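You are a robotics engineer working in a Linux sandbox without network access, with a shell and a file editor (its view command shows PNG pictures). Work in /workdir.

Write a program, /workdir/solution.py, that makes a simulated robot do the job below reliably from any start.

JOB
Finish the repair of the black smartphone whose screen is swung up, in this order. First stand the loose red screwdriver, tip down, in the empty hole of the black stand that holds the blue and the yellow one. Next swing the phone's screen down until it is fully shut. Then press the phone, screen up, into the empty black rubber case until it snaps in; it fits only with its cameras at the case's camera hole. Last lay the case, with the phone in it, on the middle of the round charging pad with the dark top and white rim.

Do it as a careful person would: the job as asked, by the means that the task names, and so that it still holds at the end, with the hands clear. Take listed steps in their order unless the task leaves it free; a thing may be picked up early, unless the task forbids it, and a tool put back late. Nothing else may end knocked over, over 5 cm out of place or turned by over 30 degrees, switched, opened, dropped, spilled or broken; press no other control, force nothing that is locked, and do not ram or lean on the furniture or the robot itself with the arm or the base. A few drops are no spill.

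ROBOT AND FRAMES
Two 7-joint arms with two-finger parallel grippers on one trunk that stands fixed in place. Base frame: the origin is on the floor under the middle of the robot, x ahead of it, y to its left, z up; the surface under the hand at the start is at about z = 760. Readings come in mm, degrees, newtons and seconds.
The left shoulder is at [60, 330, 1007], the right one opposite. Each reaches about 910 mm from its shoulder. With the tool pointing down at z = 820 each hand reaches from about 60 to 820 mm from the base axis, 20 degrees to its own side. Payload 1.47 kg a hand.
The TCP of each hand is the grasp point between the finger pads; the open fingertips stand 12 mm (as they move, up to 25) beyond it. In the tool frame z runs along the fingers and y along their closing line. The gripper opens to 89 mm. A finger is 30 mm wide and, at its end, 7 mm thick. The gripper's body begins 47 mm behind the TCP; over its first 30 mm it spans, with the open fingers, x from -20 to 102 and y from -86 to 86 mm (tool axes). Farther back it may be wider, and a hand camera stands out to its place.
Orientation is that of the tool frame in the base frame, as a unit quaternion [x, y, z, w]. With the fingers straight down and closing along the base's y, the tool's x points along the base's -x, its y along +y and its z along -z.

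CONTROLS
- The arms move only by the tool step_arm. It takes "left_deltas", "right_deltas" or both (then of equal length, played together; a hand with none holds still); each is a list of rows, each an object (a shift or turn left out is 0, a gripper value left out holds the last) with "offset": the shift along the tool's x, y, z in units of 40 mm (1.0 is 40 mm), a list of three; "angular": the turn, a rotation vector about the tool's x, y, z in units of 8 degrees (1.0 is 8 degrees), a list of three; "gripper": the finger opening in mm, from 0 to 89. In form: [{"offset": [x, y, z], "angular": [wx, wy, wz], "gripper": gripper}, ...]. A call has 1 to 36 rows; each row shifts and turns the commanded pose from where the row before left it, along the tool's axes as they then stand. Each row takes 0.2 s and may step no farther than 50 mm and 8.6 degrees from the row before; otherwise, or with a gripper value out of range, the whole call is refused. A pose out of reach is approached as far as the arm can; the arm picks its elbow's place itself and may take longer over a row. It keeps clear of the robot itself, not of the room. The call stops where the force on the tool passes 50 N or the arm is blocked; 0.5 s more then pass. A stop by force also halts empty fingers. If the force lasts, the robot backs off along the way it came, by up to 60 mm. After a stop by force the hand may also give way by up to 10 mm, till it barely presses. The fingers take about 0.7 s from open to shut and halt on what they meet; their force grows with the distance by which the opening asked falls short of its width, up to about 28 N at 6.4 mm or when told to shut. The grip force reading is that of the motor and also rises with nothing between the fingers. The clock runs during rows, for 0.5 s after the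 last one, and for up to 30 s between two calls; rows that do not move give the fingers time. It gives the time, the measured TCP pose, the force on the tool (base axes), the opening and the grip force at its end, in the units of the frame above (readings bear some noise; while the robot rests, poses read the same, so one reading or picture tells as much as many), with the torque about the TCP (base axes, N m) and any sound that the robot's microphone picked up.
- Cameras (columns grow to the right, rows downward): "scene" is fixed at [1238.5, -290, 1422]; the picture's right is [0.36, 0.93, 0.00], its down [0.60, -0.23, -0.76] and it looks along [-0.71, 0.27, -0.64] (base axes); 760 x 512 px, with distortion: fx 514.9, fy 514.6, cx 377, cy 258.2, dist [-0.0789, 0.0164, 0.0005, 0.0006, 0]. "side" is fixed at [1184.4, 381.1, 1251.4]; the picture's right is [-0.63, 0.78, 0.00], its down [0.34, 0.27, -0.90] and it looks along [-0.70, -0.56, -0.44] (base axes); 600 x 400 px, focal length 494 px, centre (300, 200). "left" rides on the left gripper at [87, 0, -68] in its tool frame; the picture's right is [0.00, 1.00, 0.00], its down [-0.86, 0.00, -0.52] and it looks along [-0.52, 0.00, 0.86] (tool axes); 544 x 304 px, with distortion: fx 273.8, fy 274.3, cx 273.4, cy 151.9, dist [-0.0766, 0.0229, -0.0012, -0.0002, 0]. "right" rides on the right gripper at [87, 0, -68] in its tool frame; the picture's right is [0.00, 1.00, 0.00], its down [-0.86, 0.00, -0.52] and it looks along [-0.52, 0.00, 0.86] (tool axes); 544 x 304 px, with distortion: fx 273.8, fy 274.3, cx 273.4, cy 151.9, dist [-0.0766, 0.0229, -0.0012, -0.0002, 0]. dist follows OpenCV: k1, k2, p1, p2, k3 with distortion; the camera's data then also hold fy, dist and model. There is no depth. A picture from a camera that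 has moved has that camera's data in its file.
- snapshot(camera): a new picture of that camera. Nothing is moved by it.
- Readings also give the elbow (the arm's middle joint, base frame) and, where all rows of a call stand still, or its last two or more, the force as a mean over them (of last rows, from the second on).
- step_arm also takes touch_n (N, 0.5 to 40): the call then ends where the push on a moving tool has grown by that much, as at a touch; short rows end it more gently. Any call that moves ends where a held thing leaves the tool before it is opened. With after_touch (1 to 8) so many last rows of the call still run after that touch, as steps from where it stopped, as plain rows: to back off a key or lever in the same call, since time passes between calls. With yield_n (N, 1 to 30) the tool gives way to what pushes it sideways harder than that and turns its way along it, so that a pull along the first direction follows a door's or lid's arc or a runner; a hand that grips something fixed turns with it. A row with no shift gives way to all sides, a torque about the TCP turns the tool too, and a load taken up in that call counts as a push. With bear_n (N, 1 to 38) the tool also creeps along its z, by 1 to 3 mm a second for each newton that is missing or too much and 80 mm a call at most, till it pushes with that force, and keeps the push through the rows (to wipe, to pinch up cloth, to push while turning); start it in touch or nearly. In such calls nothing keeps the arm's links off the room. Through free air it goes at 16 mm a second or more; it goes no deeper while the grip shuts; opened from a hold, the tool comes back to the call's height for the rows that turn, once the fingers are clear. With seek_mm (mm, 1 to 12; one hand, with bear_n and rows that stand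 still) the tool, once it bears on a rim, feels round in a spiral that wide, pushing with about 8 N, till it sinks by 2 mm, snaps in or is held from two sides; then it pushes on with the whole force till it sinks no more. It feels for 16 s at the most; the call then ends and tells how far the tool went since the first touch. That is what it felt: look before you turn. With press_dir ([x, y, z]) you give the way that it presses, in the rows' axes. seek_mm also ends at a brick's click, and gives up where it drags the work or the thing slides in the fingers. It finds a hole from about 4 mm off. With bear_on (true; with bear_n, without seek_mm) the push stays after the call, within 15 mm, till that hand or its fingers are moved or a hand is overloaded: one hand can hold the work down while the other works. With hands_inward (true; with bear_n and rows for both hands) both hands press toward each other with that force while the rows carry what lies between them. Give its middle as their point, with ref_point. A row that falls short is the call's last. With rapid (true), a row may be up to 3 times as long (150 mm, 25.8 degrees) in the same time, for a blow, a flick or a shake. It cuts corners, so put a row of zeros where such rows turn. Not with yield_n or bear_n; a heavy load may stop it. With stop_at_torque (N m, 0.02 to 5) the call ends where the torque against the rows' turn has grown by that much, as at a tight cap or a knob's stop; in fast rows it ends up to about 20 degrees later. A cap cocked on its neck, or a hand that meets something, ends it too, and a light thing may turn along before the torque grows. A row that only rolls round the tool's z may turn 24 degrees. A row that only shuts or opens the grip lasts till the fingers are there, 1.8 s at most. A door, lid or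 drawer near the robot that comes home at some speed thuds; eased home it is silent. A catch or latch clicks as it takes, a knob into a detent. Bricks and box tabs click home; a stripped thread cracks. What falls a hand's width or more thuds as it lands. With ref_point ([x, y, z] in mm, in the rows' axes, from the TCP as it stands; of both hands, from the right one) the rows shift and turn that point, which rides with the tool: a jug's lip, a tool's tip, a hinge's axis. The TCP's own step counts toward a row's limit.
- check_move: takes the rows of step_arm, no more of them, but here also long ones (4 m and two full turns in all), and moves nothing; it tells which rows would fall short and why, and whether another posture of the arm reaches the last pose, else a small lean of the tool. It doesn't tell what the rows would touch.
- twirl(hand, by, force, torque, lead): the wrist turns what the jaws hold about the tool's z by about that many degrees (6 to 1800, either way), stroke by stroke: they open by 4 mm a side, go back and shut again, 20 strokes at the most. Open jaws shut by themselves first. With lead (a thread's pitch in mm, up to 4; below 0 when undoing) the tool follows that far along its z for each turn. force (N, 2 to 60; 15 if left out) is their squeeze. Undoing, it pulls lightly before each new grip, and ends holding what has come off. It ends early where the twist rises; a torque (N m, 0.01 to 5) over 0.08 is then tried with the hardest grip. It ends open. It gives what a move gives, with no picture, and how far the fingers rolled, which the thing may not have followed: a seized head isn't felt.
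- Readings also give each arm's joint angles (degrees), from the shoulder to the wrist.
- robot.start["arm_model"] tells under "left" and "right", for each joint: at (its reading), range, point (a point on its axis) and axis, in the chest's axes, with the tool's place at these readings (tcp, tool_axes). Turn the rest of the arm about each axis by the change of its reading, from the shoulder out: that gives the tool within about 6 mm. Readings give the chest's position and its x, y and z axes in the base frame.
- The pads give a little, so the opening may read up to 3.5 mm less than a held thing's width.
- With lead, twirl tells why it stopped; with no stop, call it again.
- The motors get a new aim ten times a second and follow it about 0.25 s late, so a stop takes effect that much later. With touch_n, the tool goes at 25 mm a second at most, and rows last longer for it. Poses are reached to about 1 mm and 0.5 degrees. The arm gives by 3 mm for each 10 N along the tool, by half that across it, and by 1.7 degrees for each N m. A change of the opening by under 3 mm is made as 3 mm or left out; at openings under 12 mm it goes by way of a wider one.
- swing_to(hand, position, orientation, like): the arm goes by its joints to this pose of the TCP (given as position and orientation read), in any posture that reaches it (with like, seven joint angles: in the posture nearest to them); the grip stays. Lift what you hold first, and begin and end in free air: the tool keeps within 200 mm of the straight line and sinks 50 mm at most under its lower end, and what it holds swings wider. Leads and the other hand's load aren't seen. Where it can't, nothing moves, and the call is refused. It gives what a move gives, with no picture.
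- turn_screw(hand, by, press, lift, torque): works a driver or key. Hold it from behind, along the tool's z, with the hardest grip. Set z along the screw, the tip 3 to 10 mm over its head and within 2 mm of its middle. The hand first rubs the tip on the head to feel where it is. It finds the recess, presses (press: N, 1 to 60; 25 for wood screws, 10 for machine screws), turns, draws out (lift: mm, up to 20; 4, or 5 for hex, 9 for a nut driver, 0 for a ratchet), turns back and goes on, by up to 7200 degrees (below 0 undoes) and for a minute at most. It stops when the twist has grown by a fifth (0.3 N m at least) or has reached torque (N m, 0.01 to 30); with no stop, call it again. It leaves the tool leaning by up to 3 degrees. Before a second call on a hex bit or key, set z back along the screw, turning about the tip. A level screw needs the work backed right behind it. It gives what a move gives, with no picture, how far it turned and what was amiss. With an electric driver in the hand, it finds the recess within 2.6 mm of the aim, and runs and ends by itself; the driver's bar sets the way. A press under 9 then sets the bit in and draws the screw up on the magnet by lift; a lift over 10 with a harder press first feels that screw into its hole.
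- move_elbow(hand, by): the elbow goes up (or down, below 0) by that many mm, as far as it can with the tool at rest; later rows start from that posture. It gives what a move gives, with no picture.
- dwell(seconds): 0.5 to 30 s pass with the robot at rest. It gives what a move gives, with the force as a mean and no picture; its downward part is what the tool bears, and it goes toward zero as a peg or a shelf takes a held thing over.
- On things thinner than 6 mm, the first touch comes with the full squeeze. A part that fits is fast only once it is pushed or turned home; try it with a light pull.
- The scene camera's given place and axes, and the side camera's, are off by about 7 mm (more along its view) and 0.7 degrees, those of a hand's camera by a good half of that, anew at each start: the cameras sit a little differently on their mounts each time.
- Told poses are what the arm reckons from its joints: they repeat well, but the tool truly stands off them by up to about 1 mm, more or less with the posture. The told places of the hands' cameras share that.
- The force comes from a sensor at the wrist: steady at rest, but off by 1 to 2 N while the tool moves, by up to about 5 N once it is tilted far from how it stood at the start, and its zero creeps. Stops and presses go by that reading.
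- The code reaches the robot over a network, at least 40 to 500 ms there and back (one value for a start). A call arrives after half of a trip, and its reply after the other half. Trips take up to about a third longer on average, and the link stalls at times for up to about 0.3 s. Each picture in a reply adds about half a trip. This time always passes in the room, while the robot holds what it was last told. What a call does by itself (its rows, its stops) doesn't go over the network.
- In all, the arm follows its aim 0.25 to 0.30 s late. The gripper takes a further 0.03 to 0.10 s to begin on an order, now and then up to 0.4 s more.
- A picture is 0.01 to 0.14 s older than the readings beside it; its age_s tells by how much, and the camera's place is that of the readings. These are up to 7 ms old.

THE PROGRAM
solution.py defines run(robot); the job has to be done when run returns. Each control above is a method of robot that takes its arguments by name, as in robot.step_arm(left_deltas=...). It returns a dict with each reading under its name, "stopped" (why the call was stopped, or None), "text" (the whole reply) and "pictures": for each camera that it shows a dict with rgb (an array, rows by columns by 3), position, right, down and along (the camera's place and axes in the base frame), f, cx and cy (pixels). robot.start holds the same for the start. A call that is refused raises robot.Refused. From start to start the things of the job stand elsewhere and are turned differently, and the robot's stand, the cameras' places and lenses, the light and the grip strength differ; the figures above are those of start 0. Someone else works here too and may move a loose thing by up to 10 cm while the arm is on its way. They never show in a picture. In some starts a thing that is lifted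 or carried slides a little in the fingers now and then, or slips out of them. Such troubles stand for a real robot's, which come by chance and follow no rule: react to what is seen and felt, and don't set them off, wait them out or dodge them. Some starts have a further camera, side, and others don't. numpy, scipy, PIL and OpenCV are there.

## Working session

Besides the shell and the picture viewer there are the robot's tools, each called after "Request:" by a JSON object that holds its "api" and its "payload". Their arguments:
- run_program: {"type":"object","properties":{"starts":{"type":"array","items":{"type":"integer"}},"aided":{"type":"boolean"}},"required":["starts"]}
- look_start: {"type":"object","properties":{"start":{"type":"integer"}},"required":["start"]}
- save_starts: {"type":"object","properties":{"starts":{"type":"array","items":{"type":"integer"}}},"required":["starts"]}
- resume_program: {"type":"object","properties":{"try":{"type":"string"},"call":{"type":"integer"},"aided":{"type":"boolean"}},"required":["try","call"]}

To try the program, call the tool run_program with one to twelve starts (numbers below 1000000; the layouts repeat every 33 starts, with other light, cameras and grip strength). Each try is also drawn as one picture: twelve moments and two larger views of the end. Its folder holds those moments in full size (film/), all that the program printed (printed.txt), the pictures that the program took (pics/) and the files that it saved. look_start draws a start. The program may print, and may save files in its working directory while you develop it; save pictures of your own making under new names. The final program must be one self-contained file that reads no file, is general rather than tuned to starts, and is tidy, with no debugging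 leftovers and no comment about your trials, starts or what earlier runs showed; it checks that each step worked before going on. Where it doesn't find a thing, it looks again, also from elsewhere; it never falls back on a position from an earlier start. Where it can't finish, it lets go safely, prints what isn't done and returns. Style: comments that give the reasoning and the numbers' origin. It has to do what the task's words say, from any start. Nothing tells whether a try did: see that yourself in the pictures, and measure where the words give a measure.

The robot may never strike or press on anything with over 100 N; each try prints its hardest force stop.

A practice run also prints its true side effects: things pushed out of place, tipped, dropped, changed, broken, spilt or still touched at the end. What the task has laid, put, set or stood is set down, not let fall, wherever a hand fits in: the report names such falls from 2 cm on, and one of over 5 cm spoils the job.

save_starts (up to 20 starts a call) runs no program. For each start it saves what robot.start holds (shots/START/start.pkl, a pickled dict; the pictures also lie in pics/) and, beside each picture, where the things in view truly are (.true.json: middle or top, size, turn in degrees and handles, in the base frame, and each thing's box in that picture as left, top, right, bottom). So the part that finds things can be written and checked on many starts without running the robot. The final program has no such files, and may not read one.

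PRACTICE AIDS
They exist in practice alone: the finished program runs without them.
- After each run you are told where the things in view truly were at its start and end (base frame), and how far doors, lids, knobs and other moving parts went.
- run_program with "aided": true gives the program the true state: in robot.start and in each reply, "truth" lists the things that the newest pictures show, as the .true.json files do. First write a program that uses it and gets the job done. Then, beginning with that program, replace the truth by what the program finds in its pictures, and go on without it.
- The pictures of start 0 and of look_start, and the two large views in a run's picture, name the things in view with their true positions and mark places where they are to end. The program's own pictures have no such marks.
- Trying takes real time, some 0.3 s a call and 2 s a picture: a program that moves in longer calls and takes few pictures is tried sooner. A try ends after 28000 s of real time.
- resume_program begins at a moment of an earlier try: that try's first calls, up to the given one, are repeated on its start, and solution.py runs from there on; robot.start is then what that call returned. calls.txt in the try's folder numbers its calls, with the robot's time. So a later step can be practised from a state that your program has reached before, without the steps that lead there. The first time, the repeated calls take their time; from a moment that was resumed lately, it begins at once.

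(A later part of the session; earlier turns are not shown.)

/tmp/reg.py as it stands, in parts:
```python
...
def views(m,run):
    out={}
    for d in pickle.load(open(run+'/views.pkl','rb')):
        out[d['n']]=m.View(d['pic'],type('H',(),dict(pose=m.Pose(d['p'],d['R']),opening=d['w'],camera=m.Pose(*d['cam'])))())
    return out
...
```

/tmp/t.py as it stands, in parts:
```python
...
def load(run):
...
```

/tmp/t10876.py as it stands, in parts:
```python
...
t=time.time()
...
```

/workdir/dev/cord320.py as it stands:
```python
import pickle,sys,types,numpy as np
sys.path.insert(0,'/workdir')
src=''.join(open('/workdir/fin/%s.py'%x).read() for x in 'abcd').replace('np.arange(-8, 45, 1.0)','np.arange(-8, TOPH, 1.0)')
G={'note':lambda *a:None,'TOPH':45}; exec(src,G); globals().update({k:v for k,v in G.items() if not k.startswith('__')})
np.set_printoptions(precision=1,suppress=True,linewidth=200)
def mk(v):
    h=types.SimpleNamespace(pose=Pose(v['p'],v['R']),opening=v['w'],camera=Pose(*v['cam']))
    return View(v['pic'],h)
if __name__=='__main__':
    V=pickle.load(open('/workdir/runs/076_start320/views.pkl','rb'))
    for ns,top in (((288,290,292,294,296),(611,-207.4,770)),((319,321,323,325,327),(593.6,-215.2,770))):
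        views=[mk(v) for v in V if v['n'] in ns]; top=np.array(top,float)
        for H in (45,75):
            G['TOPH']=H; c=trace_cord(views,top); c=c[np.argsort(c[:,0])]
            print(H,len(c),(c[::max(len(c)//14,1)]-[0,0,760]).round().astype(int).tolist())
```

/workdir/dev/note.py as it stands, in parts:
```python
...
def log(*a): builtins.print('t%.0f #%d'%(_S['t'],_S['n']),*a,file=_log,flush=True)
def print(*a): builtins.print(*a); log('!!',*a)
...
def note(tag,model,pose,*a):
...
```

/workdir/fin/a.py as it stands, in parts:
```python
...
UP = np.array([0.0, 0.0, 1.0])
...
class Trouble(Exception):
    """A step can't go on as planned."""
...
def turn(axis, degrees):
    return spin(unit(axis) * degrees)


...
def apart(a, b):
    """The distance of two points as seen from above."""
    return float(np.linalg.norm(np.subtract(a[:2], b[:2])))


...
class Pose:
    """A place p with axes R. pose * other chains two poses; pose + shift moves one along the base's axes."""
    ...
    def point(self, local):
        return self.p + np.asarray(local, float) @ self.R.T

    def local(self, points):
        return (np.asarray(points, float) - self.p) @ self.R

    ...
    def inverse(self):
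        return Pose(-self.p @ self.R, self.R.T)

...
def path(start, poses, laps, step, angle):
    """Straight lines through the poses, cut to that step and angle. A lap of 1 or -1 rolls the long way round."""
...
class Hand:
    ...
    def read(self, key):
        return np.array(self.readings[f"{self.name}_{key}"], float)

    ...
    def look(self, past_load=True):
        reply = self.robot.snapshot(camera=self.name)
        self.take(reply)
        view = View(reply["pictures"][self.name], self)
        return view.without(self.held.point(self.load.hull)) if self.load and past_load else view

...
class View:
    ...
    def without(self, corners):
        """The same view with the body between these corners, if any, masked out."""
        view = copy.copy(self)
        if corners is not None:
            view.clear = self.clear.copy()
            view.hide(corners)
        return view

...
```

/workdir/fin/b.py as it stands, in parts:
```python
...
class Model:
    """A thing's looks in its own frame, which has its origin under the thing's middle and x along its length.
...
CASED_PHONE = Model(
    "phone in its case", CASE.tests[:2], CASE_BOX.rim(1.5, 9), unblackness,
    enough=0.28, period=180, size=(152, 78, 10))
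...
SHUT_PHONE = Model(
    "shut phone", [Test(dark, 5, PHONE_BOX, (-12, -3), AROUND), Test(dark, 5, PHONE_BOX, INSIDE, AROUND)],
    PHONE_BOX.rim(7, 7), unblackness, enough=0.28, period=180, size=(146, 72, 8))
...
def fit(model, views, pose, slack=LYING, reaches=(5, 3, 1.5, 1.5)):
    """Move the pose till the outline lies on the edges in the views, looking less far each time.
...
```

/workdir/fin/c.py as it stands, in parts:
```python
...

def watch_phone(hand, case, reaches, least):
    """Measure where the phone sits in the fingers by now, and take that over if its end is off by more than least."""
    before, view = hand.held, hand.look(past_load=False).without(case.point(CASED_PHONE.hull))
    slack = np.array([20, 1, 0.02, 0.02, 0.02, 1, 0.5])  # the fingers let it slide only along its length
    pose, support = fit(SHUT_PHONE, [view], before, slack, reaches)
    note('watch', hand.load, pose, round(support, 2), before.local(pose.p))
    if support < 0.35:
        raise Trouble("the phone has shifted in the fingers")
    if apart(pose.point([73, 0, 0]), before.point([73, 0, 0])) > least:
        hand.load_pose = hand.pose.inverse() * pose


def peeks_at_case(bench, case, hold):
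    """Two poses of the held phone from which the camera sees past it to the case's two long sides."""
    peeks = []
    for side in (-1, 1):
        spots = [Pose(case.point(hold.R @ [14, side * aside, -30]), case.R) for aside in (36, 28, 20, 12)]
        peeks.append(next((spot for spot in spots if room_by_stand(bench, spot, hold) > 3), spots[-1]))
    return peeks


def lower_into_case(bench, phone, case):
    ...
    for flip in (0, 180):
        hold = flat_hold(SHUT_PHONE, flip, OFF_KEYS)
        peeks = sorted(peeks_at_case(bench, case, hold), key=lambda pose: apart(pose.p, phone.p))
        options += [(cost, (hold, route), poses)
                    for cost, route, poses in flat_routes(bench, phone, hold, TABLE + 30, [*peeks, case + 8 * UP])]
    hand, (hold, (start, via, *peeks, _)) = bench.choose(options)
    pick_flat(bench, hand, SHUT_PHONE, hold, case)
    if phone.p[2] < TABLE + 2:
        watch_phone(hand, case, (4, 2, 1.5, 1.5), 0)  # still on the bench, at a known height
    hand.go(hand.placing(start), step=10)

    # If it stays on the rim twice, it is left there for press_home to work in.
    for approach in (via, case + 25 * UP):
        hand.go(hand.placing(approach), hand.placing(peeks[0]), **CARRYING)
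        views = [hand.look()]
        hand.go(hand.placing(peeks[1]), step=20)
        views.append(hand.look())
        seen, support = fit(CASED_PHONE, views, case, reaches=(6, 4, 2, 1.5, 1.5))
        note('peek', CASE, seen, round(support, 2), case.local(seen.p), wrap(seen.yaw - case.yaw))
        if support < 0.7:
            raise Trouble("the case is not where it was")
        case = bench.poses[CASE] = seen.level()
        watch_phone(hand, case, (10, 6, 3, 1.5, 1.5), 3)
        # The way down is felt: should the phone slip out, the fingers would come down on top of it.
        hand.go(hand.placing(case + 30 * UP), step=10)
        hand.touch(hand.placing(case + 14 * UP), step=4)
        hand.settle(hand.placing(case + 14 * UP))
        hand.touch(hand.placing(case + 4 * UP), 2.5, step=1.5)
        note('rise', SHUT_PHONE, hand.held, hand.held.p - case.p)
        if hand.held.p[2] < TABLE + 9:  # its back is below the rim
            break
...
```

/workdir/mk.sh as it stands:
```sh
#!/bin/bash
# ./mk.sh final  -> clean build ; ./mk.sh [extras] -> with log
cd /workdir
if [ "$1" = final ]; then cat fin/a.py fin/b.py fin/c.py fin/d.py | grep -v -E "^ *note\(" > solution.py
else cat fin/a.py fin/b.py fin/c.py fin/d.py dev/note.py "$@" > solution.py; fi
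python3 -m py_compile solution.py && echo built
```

View /workdir/v/w319.png

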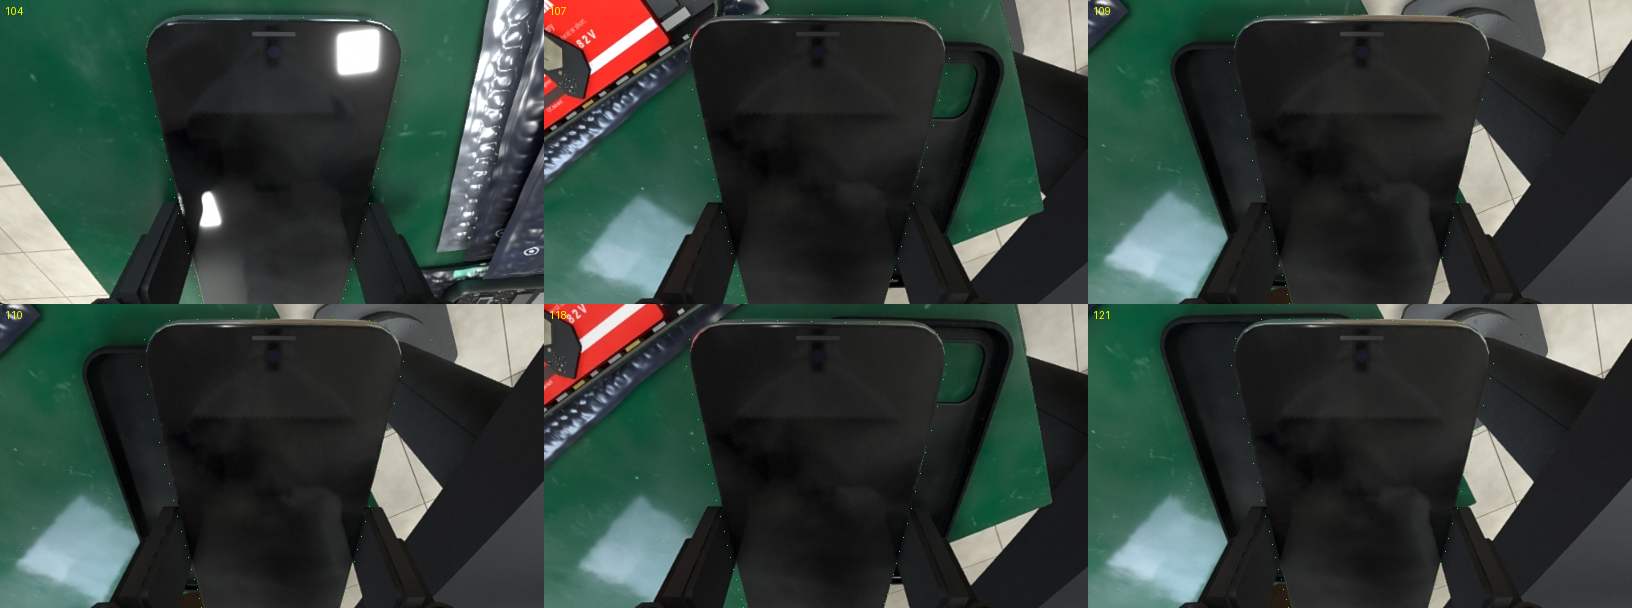

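```bash
cd /workdir/dev && cat > wset.py <<'EOF'
from cord320 import *
import glob,os,re
S=[]
for f in sorted(glob.glob('/workdir/runs/0[4-7]*/views.pkl')):
    try: V=pickle.load(open(f,'rb'))
    except Exception: continue
    lg=open(os.path.dirname(f)+'/log.txt').read(); ns={int(x) for x in re.findall(r'#(\d+) watch shut phone',lg)}
    for v in V:
        if v.get('load')=='shut phone' and v['n'] in ns and 'black smartphone' in v['truth'] and 'black phone case' in v['truth'] and v.get('grip'):
            v['run']=f.split('/')[-2]; v['pic']=dict(v['pic'],rgb=np.asarray(v['pic']['rgb']).astype('uint8')); S.append(v)
pickle.dump(S,open('wset.pkl','wb')); print(len(S))
out=[]
for v in S:
    held=Pose(v['p'],v['R'])*Pose(*v['grip']); t=v['truth']['black smartphone']; d=held.local(np.array(t['centre'],float))
    if abs(d[0])>2.5 or (t.get('tilt') or 0)>2: out.append('%s#%d z%.0f %.1f tilt%s'%(v['run'],v['n'],held.p[2]-760,d[0],t.get('tilt')))
print(out)
EOF
python3 wset.py
```

```text
125
['040_start50#214 z30 -0.1 tilt4', '040_start54#121 z30 2.7 tilt1', '040_start61#127 z-0 -3.6 tilt0', '040_start61#173 z-0 -3.7 tilt0', '040_start61#224 z-0 3.0 tilt0', '040_start61#264 z-0 3.2 tilt0', '040_start61#302 z0 -3.7 tilt0', '042_start79#109 z31 5.7 tilt0', '042_start87#118 z30 -2.4 tilt5', '054_start102#136 z29 -8.4 tilt0', '068_start210#142 z29 2.6 tilt0', '068_start210#188 z29 0.8 tilt5', '076_start316#138 z-0 -2.5 tilt0', '076_start319#121 z30 -9.6 tilt0', '076_start320#240 z30 -5.6 tilt0']
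```

```bash
cd /workdir/dev && cat > wtest.py <<'EOF'
from cord320 import *
S=pickle.load(open('wset.pkl','rb'))
slack = np.array([20, 1, 0.02, 0.02, 0.02, 1, 0.5])
ENDS=Model('ends',[],SHUT_PHONE.outline[np.abs(SHUT_PHONE.outline[:,4])>0.5],unblackness)
def old(view,before,low): return fit(SHUT_PHONE,[view],before,slack,(4,2,1.5,1.5) if low else (10,6,3,1.5,1.5))
def small(view,before,low): return fit(SHUT_PHONE,[view],before,slack,(4,2,1.5,1.5))
def multi(pen,span=12):
    def f(view,before,low):
        r=[fit(SHUT_PHONE,[view],before+d*before.R[:,0],slack,(2.5,1.5,1.5)) for d in range(-span,span+1,3)]
        return max(r,key=lambda x:x[1]-pen*apart(x[0].p,before.p))
    return f
def ends(pen,span=12):
    def f(view,before,low):
        r=[fit(ENDS,[view],before+d*before.R[:,0],slack,(2.5,1.5)) for d in range(-span,span+1,3)]
        p,s=max(r,key=lambda x:x[1]-pen*apart(x[0].p,before.p))
        return fit(SHUT_PHONE,[view],p if s>0.3 else before,slack,(2.5,1.5,1.5))
    return f
M={'old':old,'small':small,'multi.01':multi(.01),'multi.02':multi(.02),'ends.01':ends(.01),'ends.02':ends(.02)}
def one(v):
    view=mk(v); held=Pose(v['p'],v['R'])*Pose(*v['grip']); t=v['truth']['black smartphone']; c=v['truth']['black phone case']
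    true=held+held.R[:,0]*held.local(np.array(t['centre'],float))[0]; case=Pose(np.r_[c['centre'][:2],760],turn(UP,c['yaw']))
    res={}
    for mask in (1,0):
        vw=view.without(case.point(CASED_PHONE.hull) if mask else None)
        for name,f in M.items():
            for d in (0,-5,5,-10,10):
                p,s=f(vw,true+d*true.R[:,0],held.p[2]<765); res[name,mask,d]=(true.local(p.p)[0],s)
    return held.p[2]<765,res
if __name__=='__main__':
    import multiprocessing as mp; cv2.setNumThreads(1)
    R=mp.Pool(4).map(one,S)
    for low in (True,False):
        rs=[r for l,r in R if l==low]; print('low' if low else 'high',len(rs))
        for mask in (1,0):
            for name in M: print('  %-9s mask%d'%(name,mask),'  '.join('d%+d: >3:%2d >6:%2d weak:%d'%(d,sum(abs(r[name,mask,d][0])>3 for r in rs),sum(abs(r[name,mask,d][0])>6 for r in rs),sum(r[name,mask,d][1]<.35 for r in rs)) for d in (0,-5,5,-10,10)))
EOF
time python3 wtest.py
```

```text
low 48
  old       mask1 d+0: >3: 1 >6: 1 weak:0  d-5: >3: 9 >6: 1 weak:0  d+5: >3: 7 >6: 4 weak:0  d-10: >3:47 >6:37 weak:10  d+10: >3:39 >6:31 weak:3
  small     mask1 d+0: >3: 1 >6: 1 weak:0  d-5: >3: 9 >6: 1 weak:0  d+5: >3: 7 >6: 4 weak:0  d-10: >3:47 >6:37 weak:10  d+10: >3:39 >6:31 weak:3
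  multi.01  mask1 d+0: >3: 1 >6: 0 weak:0  d-5: >3: 1 >6: 1 weak:0  d+5: >3: 3 >6: 2 weak:0  d-10: >3: 2 >6: 1 weak:0  d+10: >3: 3 >6: 3 weak:0
  multi.02  mask1 d+0: >3: 1 >6: 0 weak:0  d-5: >3: 1 >6: 1 weak:0  d+5: >3: 4 >6: 1 weak:0  d-10: >3: 3 >6: 2 weak:0  d+10: >3:12 >6:12 weak:0
  ends.01   mask1 d+0: >3: 2 >6: 1 weak:0  d-5: >3: 4 >6: 1 weak:0  d+5: >3: 4 >6: 2 weak:0  d-10: >3: 4 >6: 4 weak:1  d+10: >3: 5 >6: 4 weak:0
  ends.02   mask1 d+0: >3: 2 >6: 1 weak:0  d-5: >3: 4 >6: 1 weak:0  d+5: >3: 4 >6: 2 weak:0  d-10: >3: 4 >6: 4 weak:1  d+10: >3: 5 >6: 4 weak:0
  old       mask0 d+0: >3: 1 >6: 1 weak:0  d-5: >3: 9 >6: 1 weak:0  d+5: >3: 7 >6: 4 weak:0  d-10: >3:47 >6:37 weak:10  d+10: >3:39 >6:31 weak:3
  small     mask0 d+0: >3: 1 >6: 1 weak:0  d-5: >3: 9 >6: 1 weak:0  d+5: >3: 7 >6: 4 weak:0  d-10: >3:47 >6:37 weak:10  d+10: >3:39 >6:31 weak:3
  multi.01  mask0 d+0: >3: 1 >6: 0 weak:0  d-5: >3: 1 >6: 1 weak:0  d+5: >3: 3 >6: 2 weak:0  d-10: >3: 2 >6: 1 weak:0  d+10: >3: 3 >6: 3 weak:0
  multi.02  mask0 d+0: >3: 1 >6: 0 weak:0  d-5: >3: 1 >6: 1 weak:0  d+5: >3: 4 >6: 1 weak:0  d-10: >3: 3 >6: 2 weak:0  d+10: >3:12 >6:12 weak:0
  ends.01   mask0 d+0: >3: 2 >6: 1 weak:0  d-5: >3: 4 >6: 1 weak:0  d+5: >3: 4 >6: 2 weak:0  d-10: >3: 4 >6: 4 weak:1  d+10: >3: 5 >6: 4 weak:0
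  ends.02   mask0 d+0: >3: 2 >6: 1 weak:0  d-5: >3: 4 >6: 1 weak:0  d+5: >3: 4 >6: 2 weak:0  d-10: >3: 4 >6: 4 weak:1  d+10: >3: 5 >6: 4 weak:0
high 77
  old       mask1 d+0: >3: 8 >6: 4 weak:0  d-5: >3: 4 >6: 3 weak:0  d+5: >3:11 >6:10 weak:1  d-10: >3:24 >6:21 weak:10  d+10: >3:30 >6:22 weak:0
  small     mask1 d+0: >3: 0 >6: 0 weak:0  d-5: >3:27 >6:11 weak:10  d+5: >3:16 >6:10 weak:0  d-10: >3:70 >6:41 weak:17  d+10: >3:58 >6:45 weak:12
  multi.01  mask1 d+0: >3: 0 >6: 0 weak:0  d-5: >3: 1 >6: 0 weak:0  d+5: >3: 6 >6: 4 weak:0  d-10: >3: 1 >6: 0 weak:0  d+10: >3: 7 >6: 7 weak:0
  multi.02  mask1 d+0: >3: 0 >6: 0 weak:0  d-5: >3: 2 >6: 0 weak:0  d+5: >3: 7 >6: 3 weak:0  d-10: >3: 8 >6: 5 weak:2  d+10: >3:27 >6:23 weak:1
  ends.01   mask1 d+0: >3: 2 >6: 0 weak:1  d-5: >3: 1 >6: 0 weak:0  d+5: >3: 8 >6: 6 weak:1  d-10: >3:11 >6: 4 weak:1  d+10: >3: 8 >6: 6 weak:1
  ends.02   mask1 d+0: >3: 2 >6: 0 weak:1  d-5: >3: 1 >6: 0 weak:0  d+5: >3: 8 >6: 6 weak:1  d-10: >3:15 >6: 8 weak:5  d+10: >3: 9 >6: 7 weak:1
  old       mask0 d+0: >3: 6 >6: 4 weak:0  d-5: >3: 2 >6: 0 weak:0  d+5: >3:10 >6: 9 weak:5  d-10: >3:30 >6:26 weak:17  d+10: >3:28 >6:25 weak:3
  small     mask0 d+0: >3: 2 >6: 0 weak:0  d-5: >3:37 >6: 9 weak:18  d+5: >3:17 >6:10 weak:4  d-10: >3:77 >6:68 weak:35  d+10: >3:66 >6:44 weak:26
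  multi.01  mask0 d+0: >3: 0 >6: 0 weak:1  d-5: >3: 3 >6: 0 weak:1  d+5: >3: 5 >6: 2 weak:1  d-10: >3: 3 >6: 1 weak:1  d+10: >3:12 >6: 8 weak:2
  multi.02  mask0 d+0: >3: 0 >6: 0 weak:1  d-5: >3: 4 >6: 0 weak:1  d+5: >3: 8 >6: 3 weak:1  d-10: >3:10 >6: 8 weak:6  d+10: >3:27 >6:23 weak:4
  ends.01   mask0 d+0: >3: 0 >6: 0 weak:2  d-5: >3: 6 >6: 0 weak:1  d+5: >3: 8 >6: 5 weak:2  d-10: >3:10 >6: 7 weak:1  d+10: >3:10 >6: 7 weak:2
  ends.02   mask0 d+0: >3: 0 >6: 0 weak:2  d-5: >3: 6 >6: 0 weak:1  d+5: >3: 8 >6: 5 weak:2  d-10: >3:10 >6: 7 weak:1  d+10: >3:10 >6: 8 weak:2
real	8m17.522s
user	15m38.239s
sys	0m0.677s
```

```bash
cd /workdir && python3 - <<'EOF'
s=open('fin/c.py').read()
a=s.index('def watch_phone'); b=s.index('def peeks_at_case')
s=s[:a]+'''def watch_phone(hand, case, least):
    """Measure where the phone sits in the fingers by now, and take that over if its end is off by more than least.

    That end lies at the picture's border, where a wide search for edges would lose it. So short searches begin from
    places 3 mm apart, and a place further from the expected one needs better support.
    """
    before, view = hand.held, hand.look(past_load=False).without(case.point(CASED_PHONE.hull))
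    slack = np.array([20, 1, 0.02, 0.02, 0.02, 1, 0.5])  # the fingers let it slide only along its length
    fits = [fit(SHUT_PHONE, [view], before + slide * before.R[:, 0], slack, (2.5, 1.5, 1.5))
            for slide in range(-12, 13, 3)]
    pose, support = max(fits, key=lambda result: result[1] - apart(result[0].p, before.p) / 100)
    note('watch', hand.load, pose, round(support, 2), before.local(pose.p))
    if support < 0.35:
        raise Trouble("the phone has shifted in the fingers")
    if apart(pose.point([73, 0, 0]), before.point([73, 0, 0])) > least:
        hand.load_pose = hand.pose.inverse() * pose


'''+s[b:]
s=s.replace("watch_phone(hand, case, (4, 2, 1.5, 1.5), 0)","watch_phone(hand, case, 0)").replace("watch_phone(hand, case, (10, 6, 3, 1.5, 1.5), 3)","watch_phone(hand, case, 3)")
open('fin/c.py','w').write(s)
EOF
grep -n "watch_phone" fin/c.py; ./mk.sh; grep -h "droop" runs/076_*/log.txt | sed 's/.*ERR//' | cut -c1-80; grep -E "peek charg|down|slid|laid|^t[0-9]+ #[0-9]+ pad" runs/076_start31[06]/log.txt | cut -c1-200 | sed 's/.*log.txt://'
```

```text
371:def watch_phone(hand, case, least):
413:        watch_phone(hand, case, 0)  # still on the bench, at a known height
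427:        watch_phone(hand, case, 3)
built
 [-0.8 -2.9 -3.3] 1.0 tilt 1/-3 2.67 0.93
 [ 0.7  1.8 -2.1] 0.4 tilt 4/-4 4.13 0.89
 [-0.5 -0.  -2.2] 0.1 tilt 0/-1 0.67 0.88
 [-0.   2.5 -2.9] 0.1 tilt 5/-5 4.61 0.88
 [ 1.2 -2.5 -2.2] 0.2 tilt 0/-1 1.4 0.83
 [ 0.5  3.4 -3.9] 0.0 tilt 0/0 0.23 0.95
 [-1.3 -0.8  1. ] 0.0 tilt 4/0 0.22 0.64
 [ 0.6 -2.3 -1.5] 0.1 tilt 0/-1 0.77 0.87
 [-0.2 -0.6 -2.8] 0.4 tilt 0/-1 0.59 0.88
 [-1.4 -0.3 -4.2] 0.3 tilt 0/0 0.48 0.92
 [ 0.4  0.7 -2.8] 0.2 tilt 0/-0 0.36 0.9
t333 #166 peek charging pad [ 636.  -185.9  760. ] yaw 0.0 ERR [-2.  -0.9 -7. ] 0.0 tilt None/-0 0.86 [-1.7  0.5 -0. ]
t337 #168 down phone in its case [ 608.3 -149.6  775.4] yaw -102.2 ERR [-0.7 -2.6  1.4] 0.8 tilt 2/0 [-0.4 -0.1  5.4] [-0.1 -0.6 -1.3]
t341 #170 slid phone in its case [ 630.9 -184.5  777. ] yaw -102.2 ERR [-0.1 -2.5  1. ] 0.8 tilt 3/-0 [-0.9  0.6  7. ] [-0.5  0.2 -2.1]
t352 #178 laid phone in its case [ 631.6 -182.8  770. ] yaw -103.0 ERR [ 0.6 -0.8 -2. ] 0.0 tilt 1/0 0.0 green 260.8899
t352 #178 pad charging pad [ 644.1 -184.9  760. ] yaw -0.0 ERR [ 1.1 -1.9 -7. ] -0.0 tilt None/-0 0.86 [ -0.8  12.6 -10. ]
t390 #199 peek charging pad [ 558.8 -261.4  760. ] yaw -0.0 ERR [-0.2  2.6 -7. ] -0.0 tilt None/0 0.91 [-0.4  2.  -0. ]
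t394 #201 down phone in its case [ 619.8 -265.6  779.7] yaw -167.9 ERR [-0.2 -0.5  2.7] 0.1 tilt 3/0 [-1.2  0.1  9.7] [-0.2 -0.4 -0.7]
t399 #203 slid phone in its case [ 558.8 -263.2  780.9] yaw -167.8 ERR [-0.2 -1.2  2.9] 0.2 tilt 4/0 [-0.5  0.3 10.9] [ 0.4 -1.1 -2.4]
t410 #211 laid phone in its case [ 560.3 -262.3  770. ] yaw -167.9 ERR [ 0.3 -0.3 -2. ] 0.1 tilt 1/0 0.0 green 264.6634
t410 #211 pad charging pad [ 553.1 -255.8  760. ] yaw 0.0 ERR [ 2.1  2.2 -7. ] 0.0 tilt None/0 0.87 [  5.7  -7.8 -10. ]
```

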